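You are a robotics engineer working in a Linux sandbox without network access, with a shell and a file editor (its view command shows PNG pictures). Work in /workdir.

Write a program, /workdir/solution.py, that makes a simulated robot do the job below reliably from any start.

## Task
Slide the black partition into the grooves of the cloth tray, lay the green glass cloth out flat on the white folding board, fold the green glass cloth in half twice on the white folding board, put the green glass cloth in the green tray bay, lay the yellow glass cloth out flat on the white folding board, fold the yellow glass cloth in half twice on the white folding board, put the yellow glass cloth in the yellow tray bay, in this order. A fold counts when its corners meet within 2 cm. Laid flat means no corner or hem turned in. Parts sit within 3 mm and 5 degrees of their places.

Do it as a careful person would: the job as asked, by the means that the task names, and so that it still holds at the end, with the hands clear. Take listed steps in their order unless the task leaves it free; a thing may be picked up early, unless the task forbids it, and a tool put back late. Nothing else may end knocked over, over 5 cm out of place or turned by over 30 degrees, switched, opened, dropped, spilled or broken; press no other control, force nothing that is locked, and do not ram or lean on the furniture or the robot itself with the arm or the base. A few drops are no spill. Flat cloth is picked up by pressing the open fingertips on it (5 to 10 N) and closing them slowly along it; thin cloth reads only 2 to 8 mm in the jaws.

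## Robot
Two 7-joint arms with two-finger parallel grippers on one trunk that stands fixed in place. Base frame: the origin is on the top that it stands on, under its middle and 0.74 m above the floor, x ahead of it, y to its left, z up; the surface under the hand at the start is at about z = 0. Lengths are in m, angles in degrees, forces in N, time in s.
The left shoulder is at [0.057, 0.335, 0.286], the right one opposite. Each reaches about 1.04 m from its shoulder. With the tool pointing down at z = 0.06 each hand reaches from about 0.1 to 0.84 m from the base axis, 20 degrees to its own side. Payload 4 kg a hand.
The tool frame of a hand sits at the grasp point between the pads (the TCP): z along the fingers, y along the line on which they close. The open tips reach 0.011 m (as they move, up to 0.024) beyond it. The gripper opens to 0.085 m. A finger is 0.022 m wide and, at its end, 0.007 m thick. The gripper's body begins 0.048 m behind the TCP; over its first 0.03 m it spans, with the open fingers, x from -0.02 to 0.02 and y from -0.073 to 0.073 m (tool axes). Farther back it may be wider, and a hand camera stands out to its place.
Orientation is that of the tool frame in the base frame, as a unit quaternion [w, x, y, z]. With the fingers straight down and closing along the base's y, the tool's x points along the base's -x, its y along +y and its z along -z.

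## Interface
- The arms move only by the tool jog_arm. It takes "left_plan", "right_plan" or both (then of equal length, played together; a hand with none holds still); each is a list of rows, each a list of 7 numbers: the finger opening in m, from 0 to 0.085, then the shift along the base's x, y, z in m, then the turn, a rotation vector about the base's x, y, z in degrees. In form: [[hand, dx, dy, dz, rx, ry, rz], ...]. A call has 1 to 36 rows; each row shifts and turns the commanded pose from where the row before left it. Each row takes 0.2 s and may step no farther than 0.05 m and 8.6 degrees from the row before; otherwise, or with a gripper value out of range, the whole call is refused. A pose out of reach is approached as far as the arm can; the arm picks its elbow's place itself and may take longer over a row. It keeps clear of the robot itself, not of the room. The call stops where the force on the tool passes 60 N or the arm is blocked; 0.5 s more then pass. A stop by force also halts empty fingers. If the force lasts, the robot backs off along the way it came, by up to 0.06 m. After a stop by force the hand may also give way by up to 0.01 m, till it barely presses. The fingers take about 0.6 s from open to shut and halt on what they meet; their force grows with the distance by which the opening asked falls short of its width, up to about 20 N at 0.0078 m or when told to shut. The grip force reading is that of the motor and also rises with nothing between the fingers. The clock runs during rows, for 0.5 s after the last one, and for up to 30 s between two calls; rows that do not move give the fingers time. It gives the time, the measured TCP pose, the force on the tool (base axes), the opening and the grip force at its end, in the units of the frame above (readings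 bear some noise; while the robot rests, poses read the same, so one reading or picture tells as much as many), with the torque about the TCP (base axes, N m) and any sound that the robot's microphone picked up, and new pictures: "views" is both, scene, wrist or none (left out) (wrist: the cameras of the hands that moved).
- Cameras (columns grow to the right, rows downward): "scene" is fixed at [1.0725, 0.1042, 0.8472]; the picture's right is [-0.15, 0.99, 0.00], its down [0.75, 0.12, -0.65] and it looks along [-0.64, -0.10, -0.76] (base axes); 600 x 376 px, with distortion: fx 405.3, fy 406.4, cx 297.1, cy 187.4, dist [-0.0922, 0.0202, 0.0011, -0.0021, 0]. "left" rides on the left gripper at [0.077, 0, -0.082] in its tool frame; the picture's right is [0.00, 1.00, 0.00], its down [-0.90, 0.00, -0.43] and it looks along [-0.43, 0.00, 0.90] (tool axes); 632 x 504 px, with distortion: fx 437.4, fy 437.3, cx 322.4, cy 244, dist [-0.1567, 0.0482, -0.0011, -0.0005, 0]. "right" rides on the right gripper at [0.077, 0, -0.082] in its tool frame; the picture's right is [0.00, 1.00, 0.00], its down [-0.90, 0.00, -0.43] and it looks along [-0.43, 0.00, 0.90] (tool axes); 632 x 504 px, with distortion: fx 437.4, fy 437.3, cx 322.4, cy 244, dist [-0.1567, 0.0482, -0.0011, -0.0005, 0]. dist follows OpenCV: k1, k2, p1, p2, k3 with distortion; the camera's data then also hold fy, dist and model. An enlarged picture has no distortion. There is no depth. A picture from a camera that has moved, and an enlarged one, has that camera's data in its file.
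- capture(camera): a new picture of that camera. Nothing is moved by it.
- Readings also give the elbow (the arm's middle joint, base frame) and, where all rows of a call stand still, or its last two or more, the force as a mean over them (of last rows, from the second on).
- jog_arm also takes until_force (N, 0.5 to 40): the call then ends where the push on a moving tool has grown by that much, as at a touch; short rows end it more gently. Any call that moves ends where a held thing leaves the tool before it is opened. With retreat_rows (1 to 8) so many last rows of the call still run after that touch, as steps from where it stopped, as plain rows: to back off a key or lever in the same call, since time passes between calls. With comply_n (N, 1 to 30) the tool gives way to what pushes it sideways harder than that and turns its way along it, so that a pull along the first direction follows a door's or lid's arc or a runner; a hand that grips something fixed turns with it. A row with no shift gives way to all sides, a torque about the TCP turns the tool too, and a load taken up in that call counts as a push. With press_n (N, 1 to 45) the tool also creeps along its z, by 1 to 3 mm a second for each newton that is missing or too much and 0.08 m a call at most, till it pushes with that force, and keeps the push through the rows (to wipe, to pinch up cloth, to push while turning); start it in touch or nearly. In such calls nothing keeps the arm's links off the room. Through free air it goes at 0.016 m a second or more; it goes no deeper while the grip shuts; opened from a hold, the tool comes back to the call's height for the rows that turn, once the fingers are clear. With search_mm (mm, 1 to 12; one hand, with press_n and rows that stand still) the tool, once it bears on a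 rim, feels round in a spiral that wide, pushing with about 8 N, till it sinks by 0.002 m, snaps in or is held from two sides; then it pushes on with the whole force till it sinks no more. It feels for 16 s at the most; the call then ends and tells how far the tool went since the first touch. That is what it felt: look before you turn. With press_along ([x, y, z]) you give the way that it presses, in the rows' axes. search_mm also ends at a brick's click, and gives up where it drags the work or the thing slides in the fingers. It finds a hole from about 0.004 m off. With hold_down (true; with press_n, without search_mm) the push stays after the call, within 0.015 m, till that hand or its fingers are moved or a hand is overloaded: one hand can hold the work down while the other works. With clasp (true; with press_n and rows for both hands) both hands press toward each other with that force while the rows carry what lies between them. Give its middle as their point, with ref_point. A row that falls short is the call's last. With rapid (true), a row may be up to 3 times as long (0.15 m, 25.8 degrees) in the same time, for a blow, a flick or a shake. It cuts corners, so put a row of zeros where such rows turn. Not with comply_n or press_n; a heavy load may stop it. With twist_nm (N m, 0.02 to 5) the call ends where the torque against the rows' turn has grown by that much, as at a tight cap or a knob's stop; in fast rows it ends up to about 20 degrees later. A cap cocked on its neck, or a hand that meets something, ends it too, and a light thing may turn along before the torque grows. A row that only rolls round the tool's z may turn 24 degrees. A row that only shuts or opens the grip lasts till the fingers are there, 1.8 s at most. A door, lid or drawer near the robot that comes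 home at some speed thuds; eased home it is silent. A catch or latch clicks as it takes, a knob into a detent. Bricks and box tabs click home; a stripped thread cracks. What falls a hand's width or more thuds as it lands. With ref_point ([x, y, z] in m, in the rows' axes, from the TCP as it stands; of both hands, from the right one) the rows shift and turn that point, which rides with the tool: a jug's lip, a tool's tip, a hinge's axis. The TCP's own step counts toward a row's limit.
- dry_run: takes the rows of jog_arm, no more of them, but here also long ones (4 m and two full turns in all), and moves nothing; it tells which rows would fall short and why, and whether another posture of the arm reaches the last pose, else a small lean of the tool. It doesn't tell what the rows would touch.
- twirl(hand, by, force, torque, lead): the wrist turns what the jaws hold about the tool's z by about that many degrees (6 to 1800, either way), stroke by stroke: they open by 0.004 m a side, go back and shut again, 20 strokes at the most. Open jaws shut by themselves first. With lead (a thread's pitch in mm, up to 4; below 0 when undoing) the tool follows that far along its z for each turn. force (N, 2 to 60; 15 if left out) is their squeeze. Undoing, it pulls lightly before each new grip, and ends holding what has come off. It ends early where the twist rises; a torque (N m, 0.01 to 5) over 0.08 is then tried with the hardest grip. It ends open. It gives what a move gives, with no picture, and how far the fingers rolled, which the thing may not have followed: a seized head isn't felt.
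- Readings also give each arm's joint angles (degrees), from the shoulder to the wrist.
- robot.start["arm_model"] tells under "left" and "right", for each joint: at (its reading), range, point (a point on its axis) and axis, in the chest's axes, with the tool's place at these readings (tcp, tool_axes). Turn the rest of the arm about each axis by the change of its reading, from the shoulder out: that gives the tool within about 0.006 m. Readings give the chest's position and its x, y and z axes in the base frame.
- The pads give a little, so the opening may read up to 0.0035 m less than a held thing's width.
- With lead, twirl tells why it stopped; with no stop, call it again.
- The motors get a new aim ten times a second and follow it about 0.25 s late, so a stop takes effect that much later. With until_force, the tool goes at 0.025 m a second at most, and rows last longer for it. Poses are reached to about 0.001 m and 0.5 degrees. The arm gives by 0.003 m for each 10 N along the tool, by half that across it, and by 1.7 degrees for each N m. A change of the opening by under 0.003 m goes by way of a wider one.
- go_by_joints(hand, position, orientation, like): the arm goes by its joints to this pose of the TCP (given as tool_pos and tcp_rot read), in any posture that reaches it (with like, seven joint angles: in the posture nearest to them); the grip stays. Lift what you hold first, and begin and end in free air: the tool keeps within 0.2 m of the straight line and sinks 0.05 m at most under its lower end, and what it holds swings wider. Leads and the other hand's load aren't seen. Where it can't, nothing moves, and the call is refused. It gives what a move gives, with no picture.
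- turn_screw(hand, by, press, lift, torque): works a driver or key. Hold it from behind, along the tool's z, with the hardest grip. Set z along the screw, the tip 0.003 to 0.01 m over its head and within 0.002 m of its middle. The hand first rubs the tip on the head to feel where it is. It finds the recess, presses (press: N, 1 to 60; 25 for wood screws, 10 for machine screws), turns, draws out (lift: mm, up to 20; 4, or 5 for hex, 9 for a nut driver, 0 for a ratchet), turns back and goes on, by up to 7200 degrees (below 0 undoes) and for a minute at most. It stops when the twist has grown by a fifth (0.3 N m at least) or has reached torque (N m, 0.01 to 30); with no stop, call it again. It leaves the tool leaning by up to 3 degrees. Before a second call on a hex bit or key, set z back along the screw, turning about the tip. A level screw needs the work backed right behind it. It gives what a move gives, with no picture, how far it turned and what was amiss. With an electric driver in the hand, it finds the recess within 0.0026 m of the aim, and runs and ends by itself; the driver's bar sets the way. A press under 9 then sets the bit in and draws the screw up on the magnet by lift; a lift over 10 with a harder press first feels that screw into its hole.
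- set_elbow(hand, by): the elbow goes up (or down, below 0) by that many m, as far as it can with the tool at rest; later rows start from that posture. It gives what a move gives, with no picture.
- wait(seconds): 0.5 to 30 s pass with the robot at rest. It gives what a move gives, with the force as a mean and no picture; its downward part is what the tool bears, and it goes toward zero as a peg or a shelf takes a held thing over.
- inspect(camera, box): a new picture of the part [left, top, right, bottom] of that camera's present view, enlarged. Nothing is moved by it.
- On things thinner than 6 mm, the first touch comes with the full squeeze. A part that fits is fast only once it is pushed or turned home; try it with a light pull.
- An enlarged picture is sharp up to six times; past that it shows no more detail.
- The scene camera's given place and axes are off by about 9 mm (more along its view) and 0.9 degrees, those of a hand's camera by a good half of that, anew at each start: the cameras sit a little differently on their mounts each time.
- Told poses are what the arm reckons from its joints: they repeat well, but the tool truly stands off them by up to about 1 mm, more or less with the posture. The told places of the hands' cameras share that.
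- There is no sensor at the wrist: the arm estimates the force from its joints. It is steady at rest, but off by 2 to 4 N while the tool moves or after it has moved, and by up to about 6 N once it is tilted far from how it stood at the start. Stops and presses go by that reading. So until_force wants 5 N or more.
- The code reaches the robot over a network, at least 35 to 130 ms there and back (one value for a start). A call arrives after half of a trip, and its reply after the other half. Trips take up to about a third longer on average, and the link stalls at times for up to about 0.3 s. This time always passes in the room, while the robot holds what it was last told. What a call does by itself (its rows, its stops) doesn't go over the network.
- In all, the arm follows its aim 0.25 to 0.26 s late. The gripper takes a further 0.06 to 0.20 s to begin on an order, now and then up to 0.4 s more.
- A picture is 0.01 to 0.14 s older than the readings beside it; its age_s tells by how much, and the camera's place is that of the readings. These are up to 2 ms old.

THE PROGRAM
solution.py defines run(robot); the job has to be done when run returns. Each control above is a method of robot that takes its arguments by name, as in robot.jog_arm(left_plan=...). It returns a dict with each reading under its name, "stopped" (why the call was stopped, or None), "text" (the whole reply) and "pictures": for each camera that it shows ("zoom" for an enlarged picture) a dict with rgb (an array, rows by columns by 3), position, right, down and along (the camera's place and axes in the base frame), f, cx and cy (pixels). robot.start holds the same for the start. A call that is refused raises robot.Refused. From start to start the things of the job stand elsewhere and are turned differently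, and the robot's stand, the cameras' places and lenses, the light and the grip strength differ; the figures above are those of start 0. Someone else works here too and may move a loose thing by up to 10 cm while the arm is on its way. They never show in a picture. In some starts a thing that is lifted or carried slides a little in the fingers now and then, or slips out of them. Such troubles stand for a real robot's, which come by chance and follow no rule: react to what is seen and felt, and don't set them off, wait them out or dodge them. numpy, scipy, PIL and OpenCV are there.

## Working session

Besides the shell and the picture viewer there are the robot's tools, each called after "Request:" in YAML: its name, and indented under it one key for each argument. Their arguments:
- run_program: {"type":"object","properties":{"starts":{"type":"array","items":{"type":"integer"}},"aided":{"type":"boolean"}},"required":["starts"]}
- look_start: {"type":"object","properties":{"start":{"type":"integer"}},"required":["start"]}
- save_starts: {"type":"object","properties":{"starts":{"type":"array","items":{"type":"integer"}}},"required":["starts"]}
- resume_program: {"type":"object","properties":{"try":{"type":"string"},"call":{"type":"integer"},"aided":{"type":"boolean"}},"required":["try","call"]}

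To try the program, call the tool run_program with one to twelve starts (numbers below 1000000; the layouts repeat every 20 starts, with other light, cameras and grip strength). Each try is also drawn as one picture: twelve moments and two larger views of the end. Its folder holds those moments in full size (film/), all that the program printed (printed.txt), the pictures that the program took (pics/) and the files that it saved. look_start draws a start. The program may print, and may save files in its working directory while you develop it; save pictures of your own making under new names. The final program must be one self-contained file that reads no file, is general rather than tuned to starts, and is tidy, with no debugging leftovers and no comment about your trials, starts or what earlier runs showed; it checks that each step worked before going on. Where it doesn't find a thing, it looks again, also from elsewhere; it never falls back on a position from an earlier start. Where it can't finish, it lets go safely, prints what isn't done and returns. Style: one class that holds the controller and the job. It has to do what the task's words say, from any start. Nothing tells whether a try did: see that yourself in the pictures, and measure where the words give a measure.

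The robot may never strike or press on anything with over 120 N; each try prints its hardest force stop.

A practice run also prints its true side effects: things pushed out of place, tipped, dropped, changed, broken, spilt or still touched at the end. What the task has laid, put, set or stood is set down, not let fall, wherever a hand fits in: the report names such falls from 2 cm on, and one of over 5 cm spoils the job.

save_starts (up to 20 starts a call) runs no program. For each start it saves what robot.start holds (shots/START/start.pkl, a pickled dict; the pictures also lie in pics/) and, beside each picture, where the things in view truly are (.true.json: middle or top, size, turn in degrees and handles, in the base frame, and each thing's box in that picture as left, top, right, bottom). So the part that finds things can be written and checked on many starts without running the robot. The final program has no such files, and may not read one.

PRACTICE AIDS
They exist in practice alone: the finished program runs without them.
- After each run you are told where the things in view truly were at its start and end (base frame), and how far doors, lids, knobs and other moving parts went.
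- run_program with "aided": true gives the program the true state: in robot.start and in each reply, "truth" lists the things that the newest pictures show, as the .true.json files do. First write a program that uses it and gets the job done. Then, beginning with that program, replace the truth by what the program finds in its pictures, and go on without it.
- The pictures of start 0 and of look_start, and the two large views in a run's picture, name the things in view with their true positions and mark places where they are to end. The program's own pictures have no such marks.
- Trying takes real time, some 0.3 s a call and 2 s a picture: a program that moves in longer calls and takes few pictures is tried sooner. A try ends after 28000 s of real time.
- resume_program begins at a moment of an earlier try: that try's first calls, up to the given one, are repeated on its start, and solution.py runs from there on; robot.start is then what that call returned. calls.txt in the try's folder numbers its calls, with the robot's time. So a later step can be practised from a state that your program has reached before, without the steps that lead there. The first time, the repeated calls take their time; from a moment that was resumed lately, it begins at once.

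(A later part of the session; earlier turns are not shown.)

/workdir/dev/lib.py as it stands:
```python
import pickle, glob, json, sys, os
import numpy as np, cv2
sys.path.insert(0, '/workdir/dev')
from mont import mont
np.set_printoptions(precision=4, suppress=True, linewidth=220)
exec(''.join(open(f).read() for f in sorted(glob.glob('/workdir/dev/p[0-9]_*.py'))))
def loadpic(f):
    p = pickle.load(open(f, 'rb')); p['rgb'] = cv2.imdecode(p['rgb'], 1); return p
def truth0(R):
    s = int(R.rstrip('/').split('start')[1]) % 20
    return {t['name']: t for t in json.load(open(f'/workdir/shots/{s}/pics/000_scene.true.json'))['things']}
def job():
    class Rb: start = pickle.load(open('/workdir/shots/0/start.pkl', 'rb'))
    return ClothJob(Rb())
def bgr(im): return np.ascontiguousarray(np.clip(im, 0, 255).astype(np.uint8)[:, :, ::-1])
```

```bash
cd /workdir/dev; cat p6_flat.py hooks.py e28.py r10.py resume_state.py run_final.txt
```

```text
    # ---------------------------------------------------------------- laying a cloth flat

    def corner_spot(self, hand, corner, then=0.0):
        """A pinch along a corner's diagonal: farther in after a miss, and a little askew where the hand then reaches better."""
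        outer = corner.tip + (0.018 + 0.006 * (self.misses % 3)) * corner.inward
        ways = {skew: self.way(self.heading(corner.inward) + skew) for skew in (0, 10, -10, 20, -20)}
        spots = {skew: self.spot(hand, outer + BITE / 2 * way, way, then=then) for skew, way in ways.items()}
        return spots[min(spots, key=lambda skew: max(self.lean_at(hand, spots[skew]), 12) + 0.5 * abs(skew))]

    def hem_spot(self, hand, seen, corner, leg, along, inset=0.012, **options):
        """A pinch along one of a corner's hems, so far from its tip."""
        ends = seen.ring[(corner.index + (1, -1)[leg] * (int(1000 * along) + np.array([-20, 20]))) % len(seen.ring)]
        way = self.unit(ends[1] - ends[0])
        return self.spot(hand, ends.mean(0) + inset * self.way(self.heading(way) + (90, -90)[leg]), way, **options)

    @staticmethod
    def lies_free(corner):
        """Whether a corner is a square one with long, straight hems, as a single layer has them."""
        return corner.merit > 0.4 and corner.lengths.min() > 0.08

    def grasp_spot(self, hand, seen, corner):
        """A corner that lies free is taken along its diagonal, any other by its longer hem."""
        then = self.wrap(self.board[2] - self.heading(corner.inward))
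        if self.lies_free(corner) or corner.lengths.max() < 0.045:
            return self.corner_spot(hand, corner, then)
        return self.hem_spot(hand, seen, corner, int(corner.lengths.argmax()), 0.043, then=then)

    def trail(self, hand):
        """Hangs the cloth from one hand and draws it out across the board, toward the robot."""
        side, yaw = SIDE[hand], self.where(hand)[3]
        goals = yaw + self.wrap(self.board[2] - self.heading(self.inward(hand))) + 360 * np.arange(-1, 2)
        goal = side * np.clip(min(side * goals, key=lambda y: abs(y - 180)), 60, 270)
        return (self.hang([hand], self.at(self.board, 0.12, -0.045 - side * 0.03), 0.36, goal - yaw)
                and self.draw_over_edge([hand], 0.33, (-0.145, -0.03 + side * 0.07), 0.032))

    def hang_across(self, x, y, z, span=0.0):
        """Hangs the cloth from both hands, side by side and at least this far apart, over this place of the board."""
        apart, top = (self.tips("left") - self.tips("right"))[:2], self.at(self.board, x, y)
        held = self.hang(HANDS, top, z, self.wrap(self.board[2] + 90 - self.heading(apart)))
        if held and span > np.linalg.norm(apart) + 0.002:
            held = self.carry([self.together(HANDS, top, z, wider=min(span - np.linalg.norm(apart), 0.06))], step=0.005, until_force=6)
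        return held

    def lay_by_corners(self, sense):
        """Lays the cloth, held at two neighbouring corners, on the middle of the board; sense is the way it is drawn along x."""
        if sense < 0 and self.hang_across(0.1, 0, 0.26, 0.18):
            self.draw_over_edge(HANDS, 0.23, (-0.078, 0), 0.032)
        if sense > 0 and self.hang_across(-0.2, 0, 0.26, 0.18):
            self.drape(HANDS, self.at(self.board, 0.09, 0), 0.032)
        self.put_down()

    def hem_odds(self, seen, a, b):
        """How likely it is that these corners of the outline are the two ends of one of the cloth's hems."""
        hem = b.tip - a.tip
        if not (0.215 < np.linalg.norm(hem) < 0.3 and min(a.legs[0] @ self.unit(hem), -b.legs[1] @ self.unit(hem)) > 0.88):
            return 0.0
        along = (b.index - a.index) % len(seen.ring) / 1000
        return 1 / (1 + np.exp(47 * abs(along - CLOTH) + 13 * (a.relief + b.relief) - 0.8 * np.log(a.merit * b.merit) - 4.3))

    def lay_by_pair(self, seen, skip):
        """Takes the two best neighbouring corners and lays the cloth out by them; tells whether there were any."""
        options = []
        for a, b in itertools.permutations([c for c in seen.corners if c.merit > 0.1], 2):
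            odds = self.hem_odds(seen, a, b)
            for sense, ends in ((-1, (a, b)), (1, (b, a))):
                turn = self.wrap(self.board[2] + sense * 90 - self.heading(b.tip - a.tip))
                if odds > np.interp(seen.cover, (0.42, 0.56, 0.75), (1, 0.3, 0.02)) and abs(turn) < 110:
                    spots = {h: self.corner_spot(h, c, turn) for h, c in zip(HANDS, ends)}
                    if all(self.has_room(h, spot) for h, spot in spots.items()):
                        options.append((odds - abs(turn) / 900 - 0.1 * (sense > 0), sense, spots))
        if not options:
            return False
        options.sort(key=lambda option: -option[0])
        _, sense, spots = options[skip % min(len(options), 3)]
        if self.pinch(spots, seen):
            self.lay_by_corners(sense)
        self.put_down()
        return True

    def can_join(self, holder, spot):
        """Whether the other hand can pinch at this spot without the arms crossing."""
        ahead, aside = self.within((*self.tips(holder)[:2], self.board[2]), spot.place)
        return self.has_room(OTHER[holder], spot) and SIDE[holder] * aside < 0.3 * abs(ahead)

    def lay_with_neighbour(self, holder, seen, single):
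        """Lays the cloth out by the held corner and by a free one whose hem runs to it; tells whether there was one.

        Unless that corner is known to be a single layer, it is taken by this hem, clear of what may lie on it."""
        free = OTHER[holder]
        for corner in seen.corners:
            back = self.tips(holder)[:2] - corner.tip
            leg = int(np.argmax(corner.legs @ back))
            likely = corner.merit > 0.2 if single else corner.merit > 0.55 and corner.lengths.min() > 0.055
            if likely and 0.16 < np.linalg.norm(back) < 0.265 and corner.legs[leg] @ self.unit(back) > 0.88:
                then = self.wrap(self.board[2] + SIDE[holder] * 90 - self.heading(back))
                spot = self.corner_spot(free, corner, then) if single else self.hem_spot(free, seen, corner, leg, 0.043, then=then)
                if self.can_join(holder, spot):
                    if self.pinch({free: spot}, seen):
                        self.lay_by_corners(-1)
                    return True
        return False

    def open_out(self, holder, seen, tail, least):
        """Takes a hem near the trailing corner as well and doubles the cloth askew, which lays a neighbour of the held corner bare.

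        Tells whether a hem of at least this length lay free for that."""
        free, side, back = OTHER[holder], SIDE[holder], self.tips(holder)[:2] - tail.tip
        for leg in np.argsort(-side * tail.legs @ self.way(self.board[2] + 90)):
            spot = self.hem_spot(free, seen, tail, leg, np.clip(tail.lengths[leg] - 0.035, 0.07, 0.1), stay=False, then=-side * 90)
            if (np.linalg.norm(back) > 0.265 and tail.merit > 0.3 and tail.lengths[leg] > least
                    and tail.legs[leg] @ self.unit(back) < 0.89 and self.can_join(holder, spot)):
                if (self.pinch({free: spot}, seen) and self.hang_across(-0.15, side * 0.015, 0.26)
                        and self.drape(HANDS, self.at(self.board, 0.125, side * 0.015), 0.032)):
                    self.put_down([free])
                    self.lay_with_neighbour(holder, self.overlook(holder, seen.colour), True)
                return True
        return False

    def first_grasp(self, seen, skip):
        """A hand and a spot at which to take the cloth up: by a corner, or else by its edge."""
        hands = HANDS if self.within(self.board, seen.centre)[1] > 0.03 else HANDS[::-1]
        options = [[(h, self.grasp_spot(h, seen, corner)) for h in hands] for corner in seen.corners]
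        for point in sorted(seen.ring[::40], key=lambda p: np.linalg.norm(p - self.board[:2])):
            inward = self.unit(seen.centre - point)
            options.append([(h, self.spot(h, point + 0.044 * inward, inward)) for h in hands])
        options = [fit[0] for fit in ([grasp for grasp in option if self.has_room(*grasp)] for option in options) if fit]
        if not options:
            raise RuntimeError("the %s cloth lies out of reach" % seen.colour)
        return options[skip % len(options)]

    def unfurl(self, seen, skip):
        """Trails the cloth by one corner after another until the other hand finds a hem by which to open it out."""
        hand, spot = self.first_grasp(seen, skip)
        for least in (0.1, 0.085, 0.05):
            if not (self.pinch({hand: spot}, seen) and self.trail(hand)):
                break
            held, seen = self.tips(hand)[:2], self.overlook(hand, seen.colour)
            if not seen.corners:
                break
            tail = max(seen.corners, key=lambda c: (c.merit + 0.05) * np.exp(np.linalg.norm(c.tip - held) / 0.03))
            if self.lay_with_neighbour(hand, seen, False) or self.open_out(hand, seen, tail, least):
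                break
            self.put_down()
            if self.has_room(OTHER[hand], self.grasp_spot(OTHER[hand], seen, tail)):
                hand = OTHER[hand]
            spot = self.grasp_spot(hand, seen, tail)
        self.put_down()

    def square(self, seen):
        """The quad's corners (far right, far left, near left, near right), how far each is blunted, and the sides."""
        tips, short = self.quad(seen.ring)
        first = int(np.argmax(self.within(self.board, tips) @ [1, -1]))
        tips, short = np.roll(tips, -first, 0), np.roll(short, -first)
        return tips, short, np.linalg.norm(np.roll(tips, -1, 0) - tips, axis=1)

    def sharpness(self, seen):
        """The merits of the four corners of a cloth that lies nearly open; nothing for one that is turned in."""
        tips, short, _ = self.square(seen)
        return [max([c.merit for c in seen.corners if np.linalg.norm(c.tip - tip) < 0.014 and gap < 0.009], default=0.0)
                for tip, gap in zip(tips, short)]

    def drag(self, seen, sense):
        """Pulls the cloth a little way by its far or its near corners, which draws out wrinkles and sets it straight."""
        tips = self.square(seen)[0]
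        x = sense * (0.112 + max(sense * self.within(self.board, tips.mean(0))[0] + 0.018, 0.0))
        spots = {h: SimpleNamespace(place=tips[k] + 0.035 * self.unit(tips.mean(0) - tips[k]), yaw=SIDE[h] * 90)
                 for h, k in zip(HANDS, (1, 0) if sense > 0 else (2, 3))}
        if all(self.has_room(h, spot, 0.0) for h, spot in spots.items()) and self.land(spots, 0.0, seen):
            self.press({h: self.at(self.board, x, SIDE[h] * 0.1135) - spot.place for h, spot in spots.items()}, 8, 5)
            self.lift(HANDS, 0.04)

    def lay_flat(self, colour):
        """Works on the cloth until it lies flat on the board; gives what was seen of it last."""
        drags = unfurled = stuck = 0
        cover = -1.0
        while self.now["clock"] < PATIENCE:
            seen = self.find_cloth(colour)
            tips, short, sides = self.square(seen)
            local, nearly = self.within(self.board, tips), seen.cover > 0.82 and sides.min() > 0.2
            if nearly:
                sharp, centred = min(self.sharpness(seen)) > 0.2, np.abs(local).max() < 0.17
                slack = max(CLOTH - sides.min(), (1 - seen.cover) * CLOTH)
                if sharp and centred and slack < (0.01 if drags < 2 else 0.015):
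                    return seen
                if drags < 2 + sharp and short.max() < 0.011 and sides.min() > 0.235 and (sharp or slack > 0.01 or not drags):
                    far_slack = sides[2] - sides[0]
                    self.drag(seen, np.sign(far_slack) if abs(far_slack) > 0.006 and not drags else -1 if local[:, 0].mean() > 0 else 1)
                    drags += 1
                    continue
            stuck = stuck + 1 if -0.1 < seen.cover - cover < (0.02 if nearly else 0.06) else 0
            drags, cover = 0, seen.cover
            if stuck > (8 if nearly else 3) or not self.lay_by_pair(seen, stuck // 2 if nearly else stuck):
                self.unfurl(seen, unfurled // 2)
                unfurled, cover = unfurled + 1, -1.0
        raise RuntimeError("the %s cloth could not be laid flat" % colour)



import time, pickle, traceback
np.set_printoptions(precision=4, suppress=True, linewidth=220)
class Cap(BaseException): pass
class Dev(ClothJob):
    cap = 400; colour = 'green'
    def __init__(s, robot):
        outer = s
        class R:
            def __getattr__(_, n):
                v = getattr(robot, n)
                if not callable(v) or n == 'Refused': return v
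                def call(**kw):
                    r = v(**kw)
                    if r.get('truth'): outer.truth = r['truth']; outer.known.update({t['name']: t for t in r['truth']})
                    if n in ('go_by_joints', 'set_elbow'): outer.log('STRAIGHTEN', n[:3], kw['hand'][0]); outer.log('joints', np.int32(outer.now[kw['hand'] + '_joint angles']), '->', np.int32(r[kw['hand'] + '_joint angles']), r['clock'])
                    return r
                return call
        s.known = {t['name']: t for t in robot.start.get('truth') or []}
        super().__init__(R()); s.t0 = time.time(); s.f = open('log.txt', 'w'); s.npic = 0; s.truth = robot.start.get('truth')
    def log(s, *a): print('[%.0f t=%.1f]' % (time.time() - s.t0, s.now['clock']), *a, file=s.f, flush=True)
    def say(s, *a): s.log('SAY', *a)
    def jog(s, plans, **kw):
        if s.now['clock'] > s.cap and not any(s.load.values()): raise Cap()
        ok = super().jog(plans, **kw)
        extra = [l for l in s.now['text'].split('\n') if not l.startswith(('left_', 'right_', 'clock', 'chest', 'left joints', 'right joints', 'stops so far'))]
        if extra: s.log('NOTE', extra)
        s.log('  jog', len(next(iter(plans.values()))), {k: v for k, v in kw.items()}, *[(h[0], np.round(s.where(h), 3).tolist(), 'F', s.now[h + '_ft_force'], 'o', s.now[h + '_opening'], 'T', s.now[h + '_torque'], 'j', np.int32(s.now[h + '_joint angles']).tolist(), 'el', np.round(s.now[h + '_elbow'], 2).tolist()) for h in plans])
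        return ok
    def keep(s, pic):
        s.npic += 1; s.log('  pic', s.npic, pic['camera'])
        pickle.dump(dict(pic, rgb=cv2.imencode('.png', pic['rgb'])[1], truth=s.truth, poses={h: s.where(h) for h in HANDS}, grip=dict(s.grip), clock=s.now['clock'], board=s.board, tray=s.tray, stand=s.stand), open('p%03d.pkl' % s.npic, 'wb'))
        return pic
    def picture(s, camera): return s.keep(super().picture(camera))
    def close_up(s, *a): return s.keep(super().close_up(*a))
    def thing(s, name): return next((x for n, x in s.known.items() if n.startswith(name)), {})
    def cloth(s, colour): return np.array(s.thing(colour + ' glass').get('own_corners', np.zeros((4, 3))))
    def index(s):
        G = np.array([[0.607, -0.248, 0.311], [0.609, -0.178, 0.338], [0.601, -0.212, 0.342], [0.593, -0.241, 0.347], [0.584, -0.223, 0.319], [0.482, -0.175, 0.215], [0.576, -0.194, 0.321], [0.607, -0.227, 0.359], [0.581, -0.248, 0.372], [0.536, -0.244, 0.285], [0.563, -0.243, 0.297], [0.604, -0.205, 0.33], [0.614, -0.227, 0.35], [0.617, -0.251, 0.359], [0.588, -0.19, 0.328], [0.563, -0.236, 0.372], [0.497, -0.204, 0.239], [0.48, -0.259, 0.272], [0.604, -0.222, 0.323], [0.546, -0.236, 0.279]])
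        return int(np.argmin(np.linalg.norm(G[:, :2] - s.thing('green glass')['centre'][:2], axis=1)))
    def tag(s, name): s.log('TAG', name, s.npic)
    def note(s, name): s.close_up(s.board, (0.6, 0.7)); s.tag(name)
    def fit(s, model, guess, spread, spans):
        x, share = ClothJob.fit(model, guess, spread, spans); s.log('fit', x, round(share, 2)); return x, share
    def calibrate(s):
        ok = super().calibrate()
        if s.known and s.board is not None: s.say('calib', ok, 'board', np.round((s.board[:2] - s.thing('white')['top'][:2]) * 1000, 1), 'tray', np.round((s.tray[:2] - s.thing('cloth tray')['centre'][:2]) * 1000, 1), 'edge', s.edge and round(s.edge, 3), 'overseen', s.overseen)
        return ok
    def find_partition(s):
        p = super().find_partition(); s.say('plate', p.frame, 'standing' if p.standing else 'tilt %.0f' % p.tilt, round(p.share, 2), s.thing('partition').get('centre')); return p
    def fit_partition(s):
        ok = super().fit_partition(); s.say('partition', ok, s.thing('partition').get('centre')); return ok
    def slide_in(s, shift):
        ok = super().slide_in(shift); s.say('slid', ok, s.now['left_opening']); return ok
    def sight(s, pic, colour, centre):
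        s.tag('look'); s.last_seen = seen = super().sight(pic, colour, centre); return seen
    def agreement(s, hand, place, seen):
        a = super().agreement(hand, place, seen); s.log('agreement', hand, round(a, 2)); s.tag('hover')
        if a < 0.6: s.say('low agreement', round(a, 2))
        return a
    def pinch(s, spots, seen, **a):
        ok = super().pinch(spots, seen, **a); s.say('pinch' if ok else 'MISS', *['%s%.1f' % (h[0], 1000 * s.now[h + '_opening']) for h in spots]); return ok
    trace = False
    def press(s, drifts, *a, **k):
        super().press(drifts, *a, **k)
        if s.trace: s.probe('pressed', ['left'])
    def mismatch(s, hand, *a):
        r = super().mismatch(hand, *a); s.tag('ridge'); s.say('mis', hand[0], np.round(r * 1000, 1)); return r
    def square_up(s, seen):
        s.colour = seen.colour; s.probe('flat'); t = s.points(seen); s.say('diag %.1f' % (1000 * (np.linalg.norm(t[1] - t[3]) - np.linalg.norm(t[0] - t[2])))); return super().square_up(seen)
    def fold_once(s, seen): s.probe('square'); return super().fold_once(seen)
    def fold_twice(s, seen): s.probe('strip'); s.gaps('fold1', seen); return super().fold_twice(seen)
    def lift_ridge(s, seen, line, *a, **k):
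        s.say('line', np.round(1000 * s.within(s.board, line), 1), round(line[2] - s.board[2], 1)); ok = super().lift_ridge(seen, line, *a, **k); s.probe('ridge'); return ok
    def pull_apart(s, seen, ends, by): s.say('pull %.0f' % (1000 * by)); return super().pull_apart(seen, ends, by)
    def lay_doubled(s, *a):
        s.doubling = True; ok = super().lay_doubled(*a); s.doubling = False; s.probe('released'); return ok
    doubling = False
    def draw_over_edge(s, *a):
        return super().draw_over_edge(*a)
    def slip_off(s, hands): s.probe('laid', hands); return super().slip_off(hands)
    def spread_pleat(s): s.probe('laid', ['left']); return super().spread_pleat()
    def follow_tray(s):
        if s.load['left'] and s.load['left'].cloth: s.probe('scooped', ['left'])
        return super().follow_tray()
    def is_on_wall(s, colour):
        r = super().is_on_wall(colour); s.tag('hung'); s.probe('bay'); s.gaps('bay'); s.closely(s.at(s.bay(colour), 0.05, -0.05), 'bay'); s.say('on wall', r); return r
    def closely(s, place, name):
        pic = s.view('left', place - 0.02 * s.way(s.board[2]), 0.22, 180, 10); s.tag('whole' + name)
        s.close_up((*place, s.board[2]), (0.11, 0.11), pic); s.tag('zoom' + name)
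    def open_out(s, holder, seen, tail, least):
        s.say('tail d%.0f m%.2f a%.0f' % (1000 * np.linalg.norm(tail.tip - s.tips(holder)[:2]), tail.merit, tail.angle), (tail.lengths * 1000).astype(int)); return super().open_out(holder, seen, tail, least)
    def can_join(s, holder, spot):
        r = super().can_join(holder, spot); s.say('join' if r else 'NOJOIN', np.int32(1000 * s.within(s.board, spot.place))); return r
    def lay_with_neighbour(s, holder, seen, single):
        if single: s.say('apex?', [(int(1000 * np.linalg.norm(c.tip - s.tips(holder)[:2])), round(c.merit, 1)) for c in seen.corners if c.merit > 0.1])
        return super().lay_with_neighbour(holder, seen, single)
    def hem_odds(s, seen, a, b):
        r = super().hem_odds(seen, a, b)
        if r > 0.02: s.log('odds', np.int32(1000 * s.within(s.board, a.tip)), np.int32(1000 * s.within(s.board, b.tip)), round(r, 2))
        return r
    def lay_by_corners(s, sense): s.say('lay', sense); return super().lay_by_corners(sense)
    def drag(s, seen, sense): s.say('drag', sense); return super().drag(seen, sense)
    def find_cloth(s, colour, *a):
        s.colour = colour; seen = super().find_cloth(colour, *a); t = s.thing(colour + ' glass'); out = ['%s %.2f/%s' % (colour[0], seen.cover, t.get('lies_open'))]
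        if seen.cover > 0.8:
            tips, short, sides = s.square(seen); out += [np.round(sides * 1000).astype(int), np.round(short * 1000).astype(int), np.round(s.sharpness(seen), 1)]
            if t: out += ['in', [int(1000 * cv2.pointPolygonTest(seen.ring.astype(np.float32), tuple(map(float, q)), True)) for q in (min(s.cloth(colour)[:, :2], key=lambda q: np.linalg.norm(q - tip)) for tip in tips)]]
        s.say(*out); return seen
    def gaps(s, name, seen=None):
        c = s.cloth(s.colour); d = np.linalg.norm(c[:, None] - c[None], axis=2); ext = np.round(np.sort(cv2.minAreaRect(seen.ring.astype(np.float32))[1]) * 1000).astype(int) if seen else ''
        if name == 'fold1':
            k = 1 + int(np.argmin(d[0, 1:])); r = [i for i in range(1, 4) if i != k]
            pairs = [sorted(p, key=lambda i: c[i, 2]) for p in ((0, k), r)]
            s.say(name, ext, [np.round((c[b] - c[a]) * 1000).astype(int).tolist() for a, b in pairs])
        else:
            c = c[np.argsort(c[:, 2])]; s.say(name, ext, 'max %.0f' % (d.max() * 1000), np.round((c - c.mean(0)) * 1000).astype(int).tolist())
    def turn_to_tray(s, seen): s.gaps('fold2', seen); s.probe('fold2'); s.closely(s.square(seen)[0][1] - 0.015 * s.way(45), 'fold2'); return super().turn_to_tray(seen)
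    def slide_into_bay(s, seen): s.gaps('round', seen); s.probe('round'); s.closely(s.square(seen)[0][0] - 0.015 * s.way(-45), 'round'); return super().slide_into_bay(seen)
def guarded(s, body):
    try: body(s); s.say('END')
    except Cap: s.say('CAP')
    except Exception as e: s.say('ERROR', repr(e)); s.log(traceback.format_exc())
def probe(s, name, cams=(), size=(0.5, 0.5)):
    if not s.known: return
    s.close_up((*s.at(s.board, 0.03, 0.15 * (name == 'bay' or name == 'laid' and len(cams) == 1)), s.board[2]), size); s.tag('hung')
    for c in cams: s.picture(c); s.tag('hung')
    c = s.cloth(s.colour); loc = np.c_[s.within(s.board, c), c[:, 2]]
    s.say('P', name, ' '.join('%d:(%.0f %.0f %.0f)' % (k, *(1000 * q)) for k, q in enumerate(loc)), '|', *['%s(%.0f %.0f %.0f)o%.1f' % (h[0], *1000 * s.within(s.board, s.tips(h)), 1000 * s.tips(h)[2], 1000 * s.now[h + '_opening']) for h in HANDS if s.tips(h)[2] < 0.225])
Dev.probe = probe
def run(robot):
    s = Dev(robot); s.cap = 800; guarded(s, lambda s: s.work())
class V(Dev):
    colour = 'yellow'; refuse = 1
    def mismatch(s, hand, colour, out):
        r = super().mismatch(hand, colour, out)
        if s.refuse and abs(out[0]) > 0.7: s.refuse -= 1; return r + 1
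        return r
def body(s):
    seen = s.find_cloth('yellow')
    if s.square_up(seen): seen = s.find_cloth('yellow')
    ok = s.fold_once(seen); s.say('fold1 ->', ok); s.put_down()
    if not ok: return
    seen = s.find_cloth('yellow', (0.05, 0))
    for _ in range(5):
        if not s.has_shape(seen, (0.53, 0.88), (0.022, 0.06)): break
        folded = s.fold_twice(seen); s.say('fold2 ->', folded); s.put_down()
        seen = s.find_cloth('yellow', (0.05, -0.06 * folded))
    if s.has_shape(seen, (0.5, 0.5), 0.04): s.say('store', s.store(seen))
def run(robot):
    s = resumed(robot, V); s.cap = 500; guarded(s, body)
def resumed(robot, cls=None):
    robot.start.setdefault('arm_model', {'left': {'point': [[0.06, 0.33, -0.1283], [0.0574, 0.3347, 0.0], [0.1523, 0.3936, 0.1784], [0.2476, 0.4419, 0.3598], [0.401, 0.316, 0.2959], [0.4802, 0.2543, 0.2619], [0.4801, 0.2544, 0.0945]]}, 'right': {'point': [[0.06, -0.33, -0.1283], [0.0596, -0.3354, 0.0], [0.1301, -0.3476, 0.198], [0.1976, -0.3484, 0.3973], [0.3523, -0.2191, 0.3441], [0.4326, -0.1558, 0.3163], [0.4327, -0.1557, 0.1488]]}})
    robot.start['pictures'] = robot.capture(camera='scene')['pictures']
    s = (cls or Dev)(robot); s.mount = {h: np.array(v) for h, v in {'left': [0.003225861719089489, 0.0011895971689189853, 0.008824508130366823, -0.001500686749846192, -0.0009256982896733956, -0.0012087497397882201], 'scene': [-0.015053080471259375, -0.001553392639462759, -0.010317039166928199, -0.007805660352424945, 0.009803423103055226, -0.0005306022307257514], 'right': [-0.002841645102253734, -0.003659928651876768, 0.005964606124718655, -0.0052816149462752635, 0.0011593268000008742, 0.006564422585783302]}.items()}; s.board = np.array([0.48461785893763243, 0.10410171665192706, -0.0036154507160217854]); s.tray = np.array([0.46964684051294314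, 0.41444477216541936, -0.11479032416253637])
    s.stand = np.array([0.26933104918090467, 0.12951390078682162, -0.12915165422079827]); s.edge = 0.213; s.overseen = True; s.cap = 1e9; s.log('edge', s.edge)
    for h in HANDS:
        if s.grip[h] < 0.012: s.grip[h] = 0.0
    return s


def run(robot):
    ClothJob(robot).work()
```

```bash
cd /workdir/dev; cat t14.py t15.py; cat ed.py; cat says.sh
```

```text
from lib import *
import re
J = job(); ims = []
def P(l): return np.array([[float(v) for v in m.split()] for m in re.findall(r'\d:\(([^)]*)\)', l)])
def H(l): return {h: np.array([float(v) for v in m.split()]) for h, m in re.findall(r'([lr])\(([^)]*)\)o', l)}
for R in sorted(glob.glob('/workdir/runs/04[0-9]_start*') + glob.glob('/workdir/runs/05*_start*')):
    L = open(R + '/log.txt').read().split('\n'); colour = 'yellow'
    for i, l in enumerate(L):
        m = re.search(r'SAY ([gy]) \d', l)
        if m: colour = {'g': 'green', 'y': 'yellow'}[m.group(1)]
        if 'TAG ridge' not in l: continue
        pr = [x for x in L[:i] if 'SAY P ridge' in x]
        if not pr: continue
        c, h = P(pr[-1]), H(pr[-1])
        if len(h) < 2 or np.linalg.norm(h['l'] - h['r']) > 150: continue
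        pic = loadpic(R + '/p%03d.pkl' % int(l.split()[-1])); pose = pic['poses']['left']
        tips = pose[:3] + 0.0248 * J.attitude(pose).apply(UP); frame = np.array([*tips[:2], pose[3] - 180])
        grid = np.stack(np.meshgrid(np.arange(0.055, 0.16, 0.001), np.arange(-0.05, 0.06, 0.001), indexing="ij"), -1); cs = []
        for side in (1, -1):
            col = J.sample(pic, J.at(frame, grid[..., 1:], side * grid[..., :1]), 0.008)
            cells = grid[cv2.erode(np.uint8(J.coloured(col, colour)), np.ones((3, 3))) > 0]
            cs.append(cells[cells.sum(1) > cells.sum(1).max() - 0.01].mean(0) * 1000)
        rel = J.within(np.array([*h['l'][:2], frame[2] - pic['board'][2]]), c)
        A, B = [np.where(rel[:, 1] * s > 0)[0] for s in (1, -1)]
        A, B = A[np.argsort(c[A, 2])], B[np.argsort(c[B, 2])]
        nxt = [x for x in L[i:] if re.search(r'SAY (fold2 \[|fold2 max|[gy] \d)', x)][:2]
        print(R[-12:], re.search(r'l\([^)]*\)o(\S+)', pr[-1]).group(1), 'z%d' % h['l'][2], 'seen', np.int32(cs[0]), np.int32(cs[1]), 'span %.0f' % (cs[0][0] + cs[1][0]), '| true low %.0f top %.0f' % tuple(rel[A[k], 1] - rel[B[k], 1] for k in (0, 1)), '|', *[x.split('SAY')[1][:24] for x in nxt])
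        im = bgr(pic['rgb'][60:330]); cv2.putText(im, R[-12:], (3, 22), 0, 0.7, (0, 0, 255), 2); ims.append(im)
mont(ims[-24:], '/workdir/pics/m.png', 4, 420)
from lib import *
import re
J = job()
for R in sorted(glob.glob('/workdir/runs/048_start*') + glob.glob('/workdir/runs/05*_start*')):
    L = open(R + '/log.txt').read().split('\n'); colour = 'yellow'; out = []
    for i, l in enumerate(L):
        m = re.search(r'SAY ([gy]) \d', l)
        if m: colour = {'g': 'green', 'y': 'yellow'}[m.group(1)]
        if 'SAY P strip' not in l: continue
        pic = loadpic(R + '/p%03d.pkl' % int([x for x in L[:i] if 'TAG look' in x][-1].split()[-1])); J.board, J.tray = pic['board'], pic['tray']
        t = J.points(J.sight(pic, colour, J.board[:2])); out.append(np.int32(1000 * np.linalg.norm(t - np.roll(t, -1, 0), axis=1)).tolist())
    print(R[-12:], out[:5])
def sub(f,a,b,n=1):
    t=open(f).read(); assert t.count(a)==n,(f,a,t.count(a)); open(f,'w').write(t.replace(a,b))
def cut(f,start,end,new):
    t=open(f).read(); a=t.index(start); b=t.index(end,a+1) if end else len(t); open(f,'w').write(t[:a]+new+t[b:])
#!/bin/bash
# usage: says.sh runnum [t0 [t1]]
for d in $(ls -d /workdir/runs/$1_start* | sort -V); do echo -n "== ${d##*start}: "; awk -v a=${2:-0} -v b=${3:-99999} '/ SAY | NOTE |STRAIGHTEN/{t=$2; sub(/t=/,"",t); sub(/\]/,"",t); if (t+0>=a && t+0<=b) {$1="";$2=int(t); print}}' $d/log.txt | grep -v "changed by as much" | sed 's/ SAY//; s/hand out of reach, approached as far as the arm can//; s/; the commanded pose is now the measured one//; s/  */ /g' | cut -c1-170 | tr '\n' ';'; echo; done
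```

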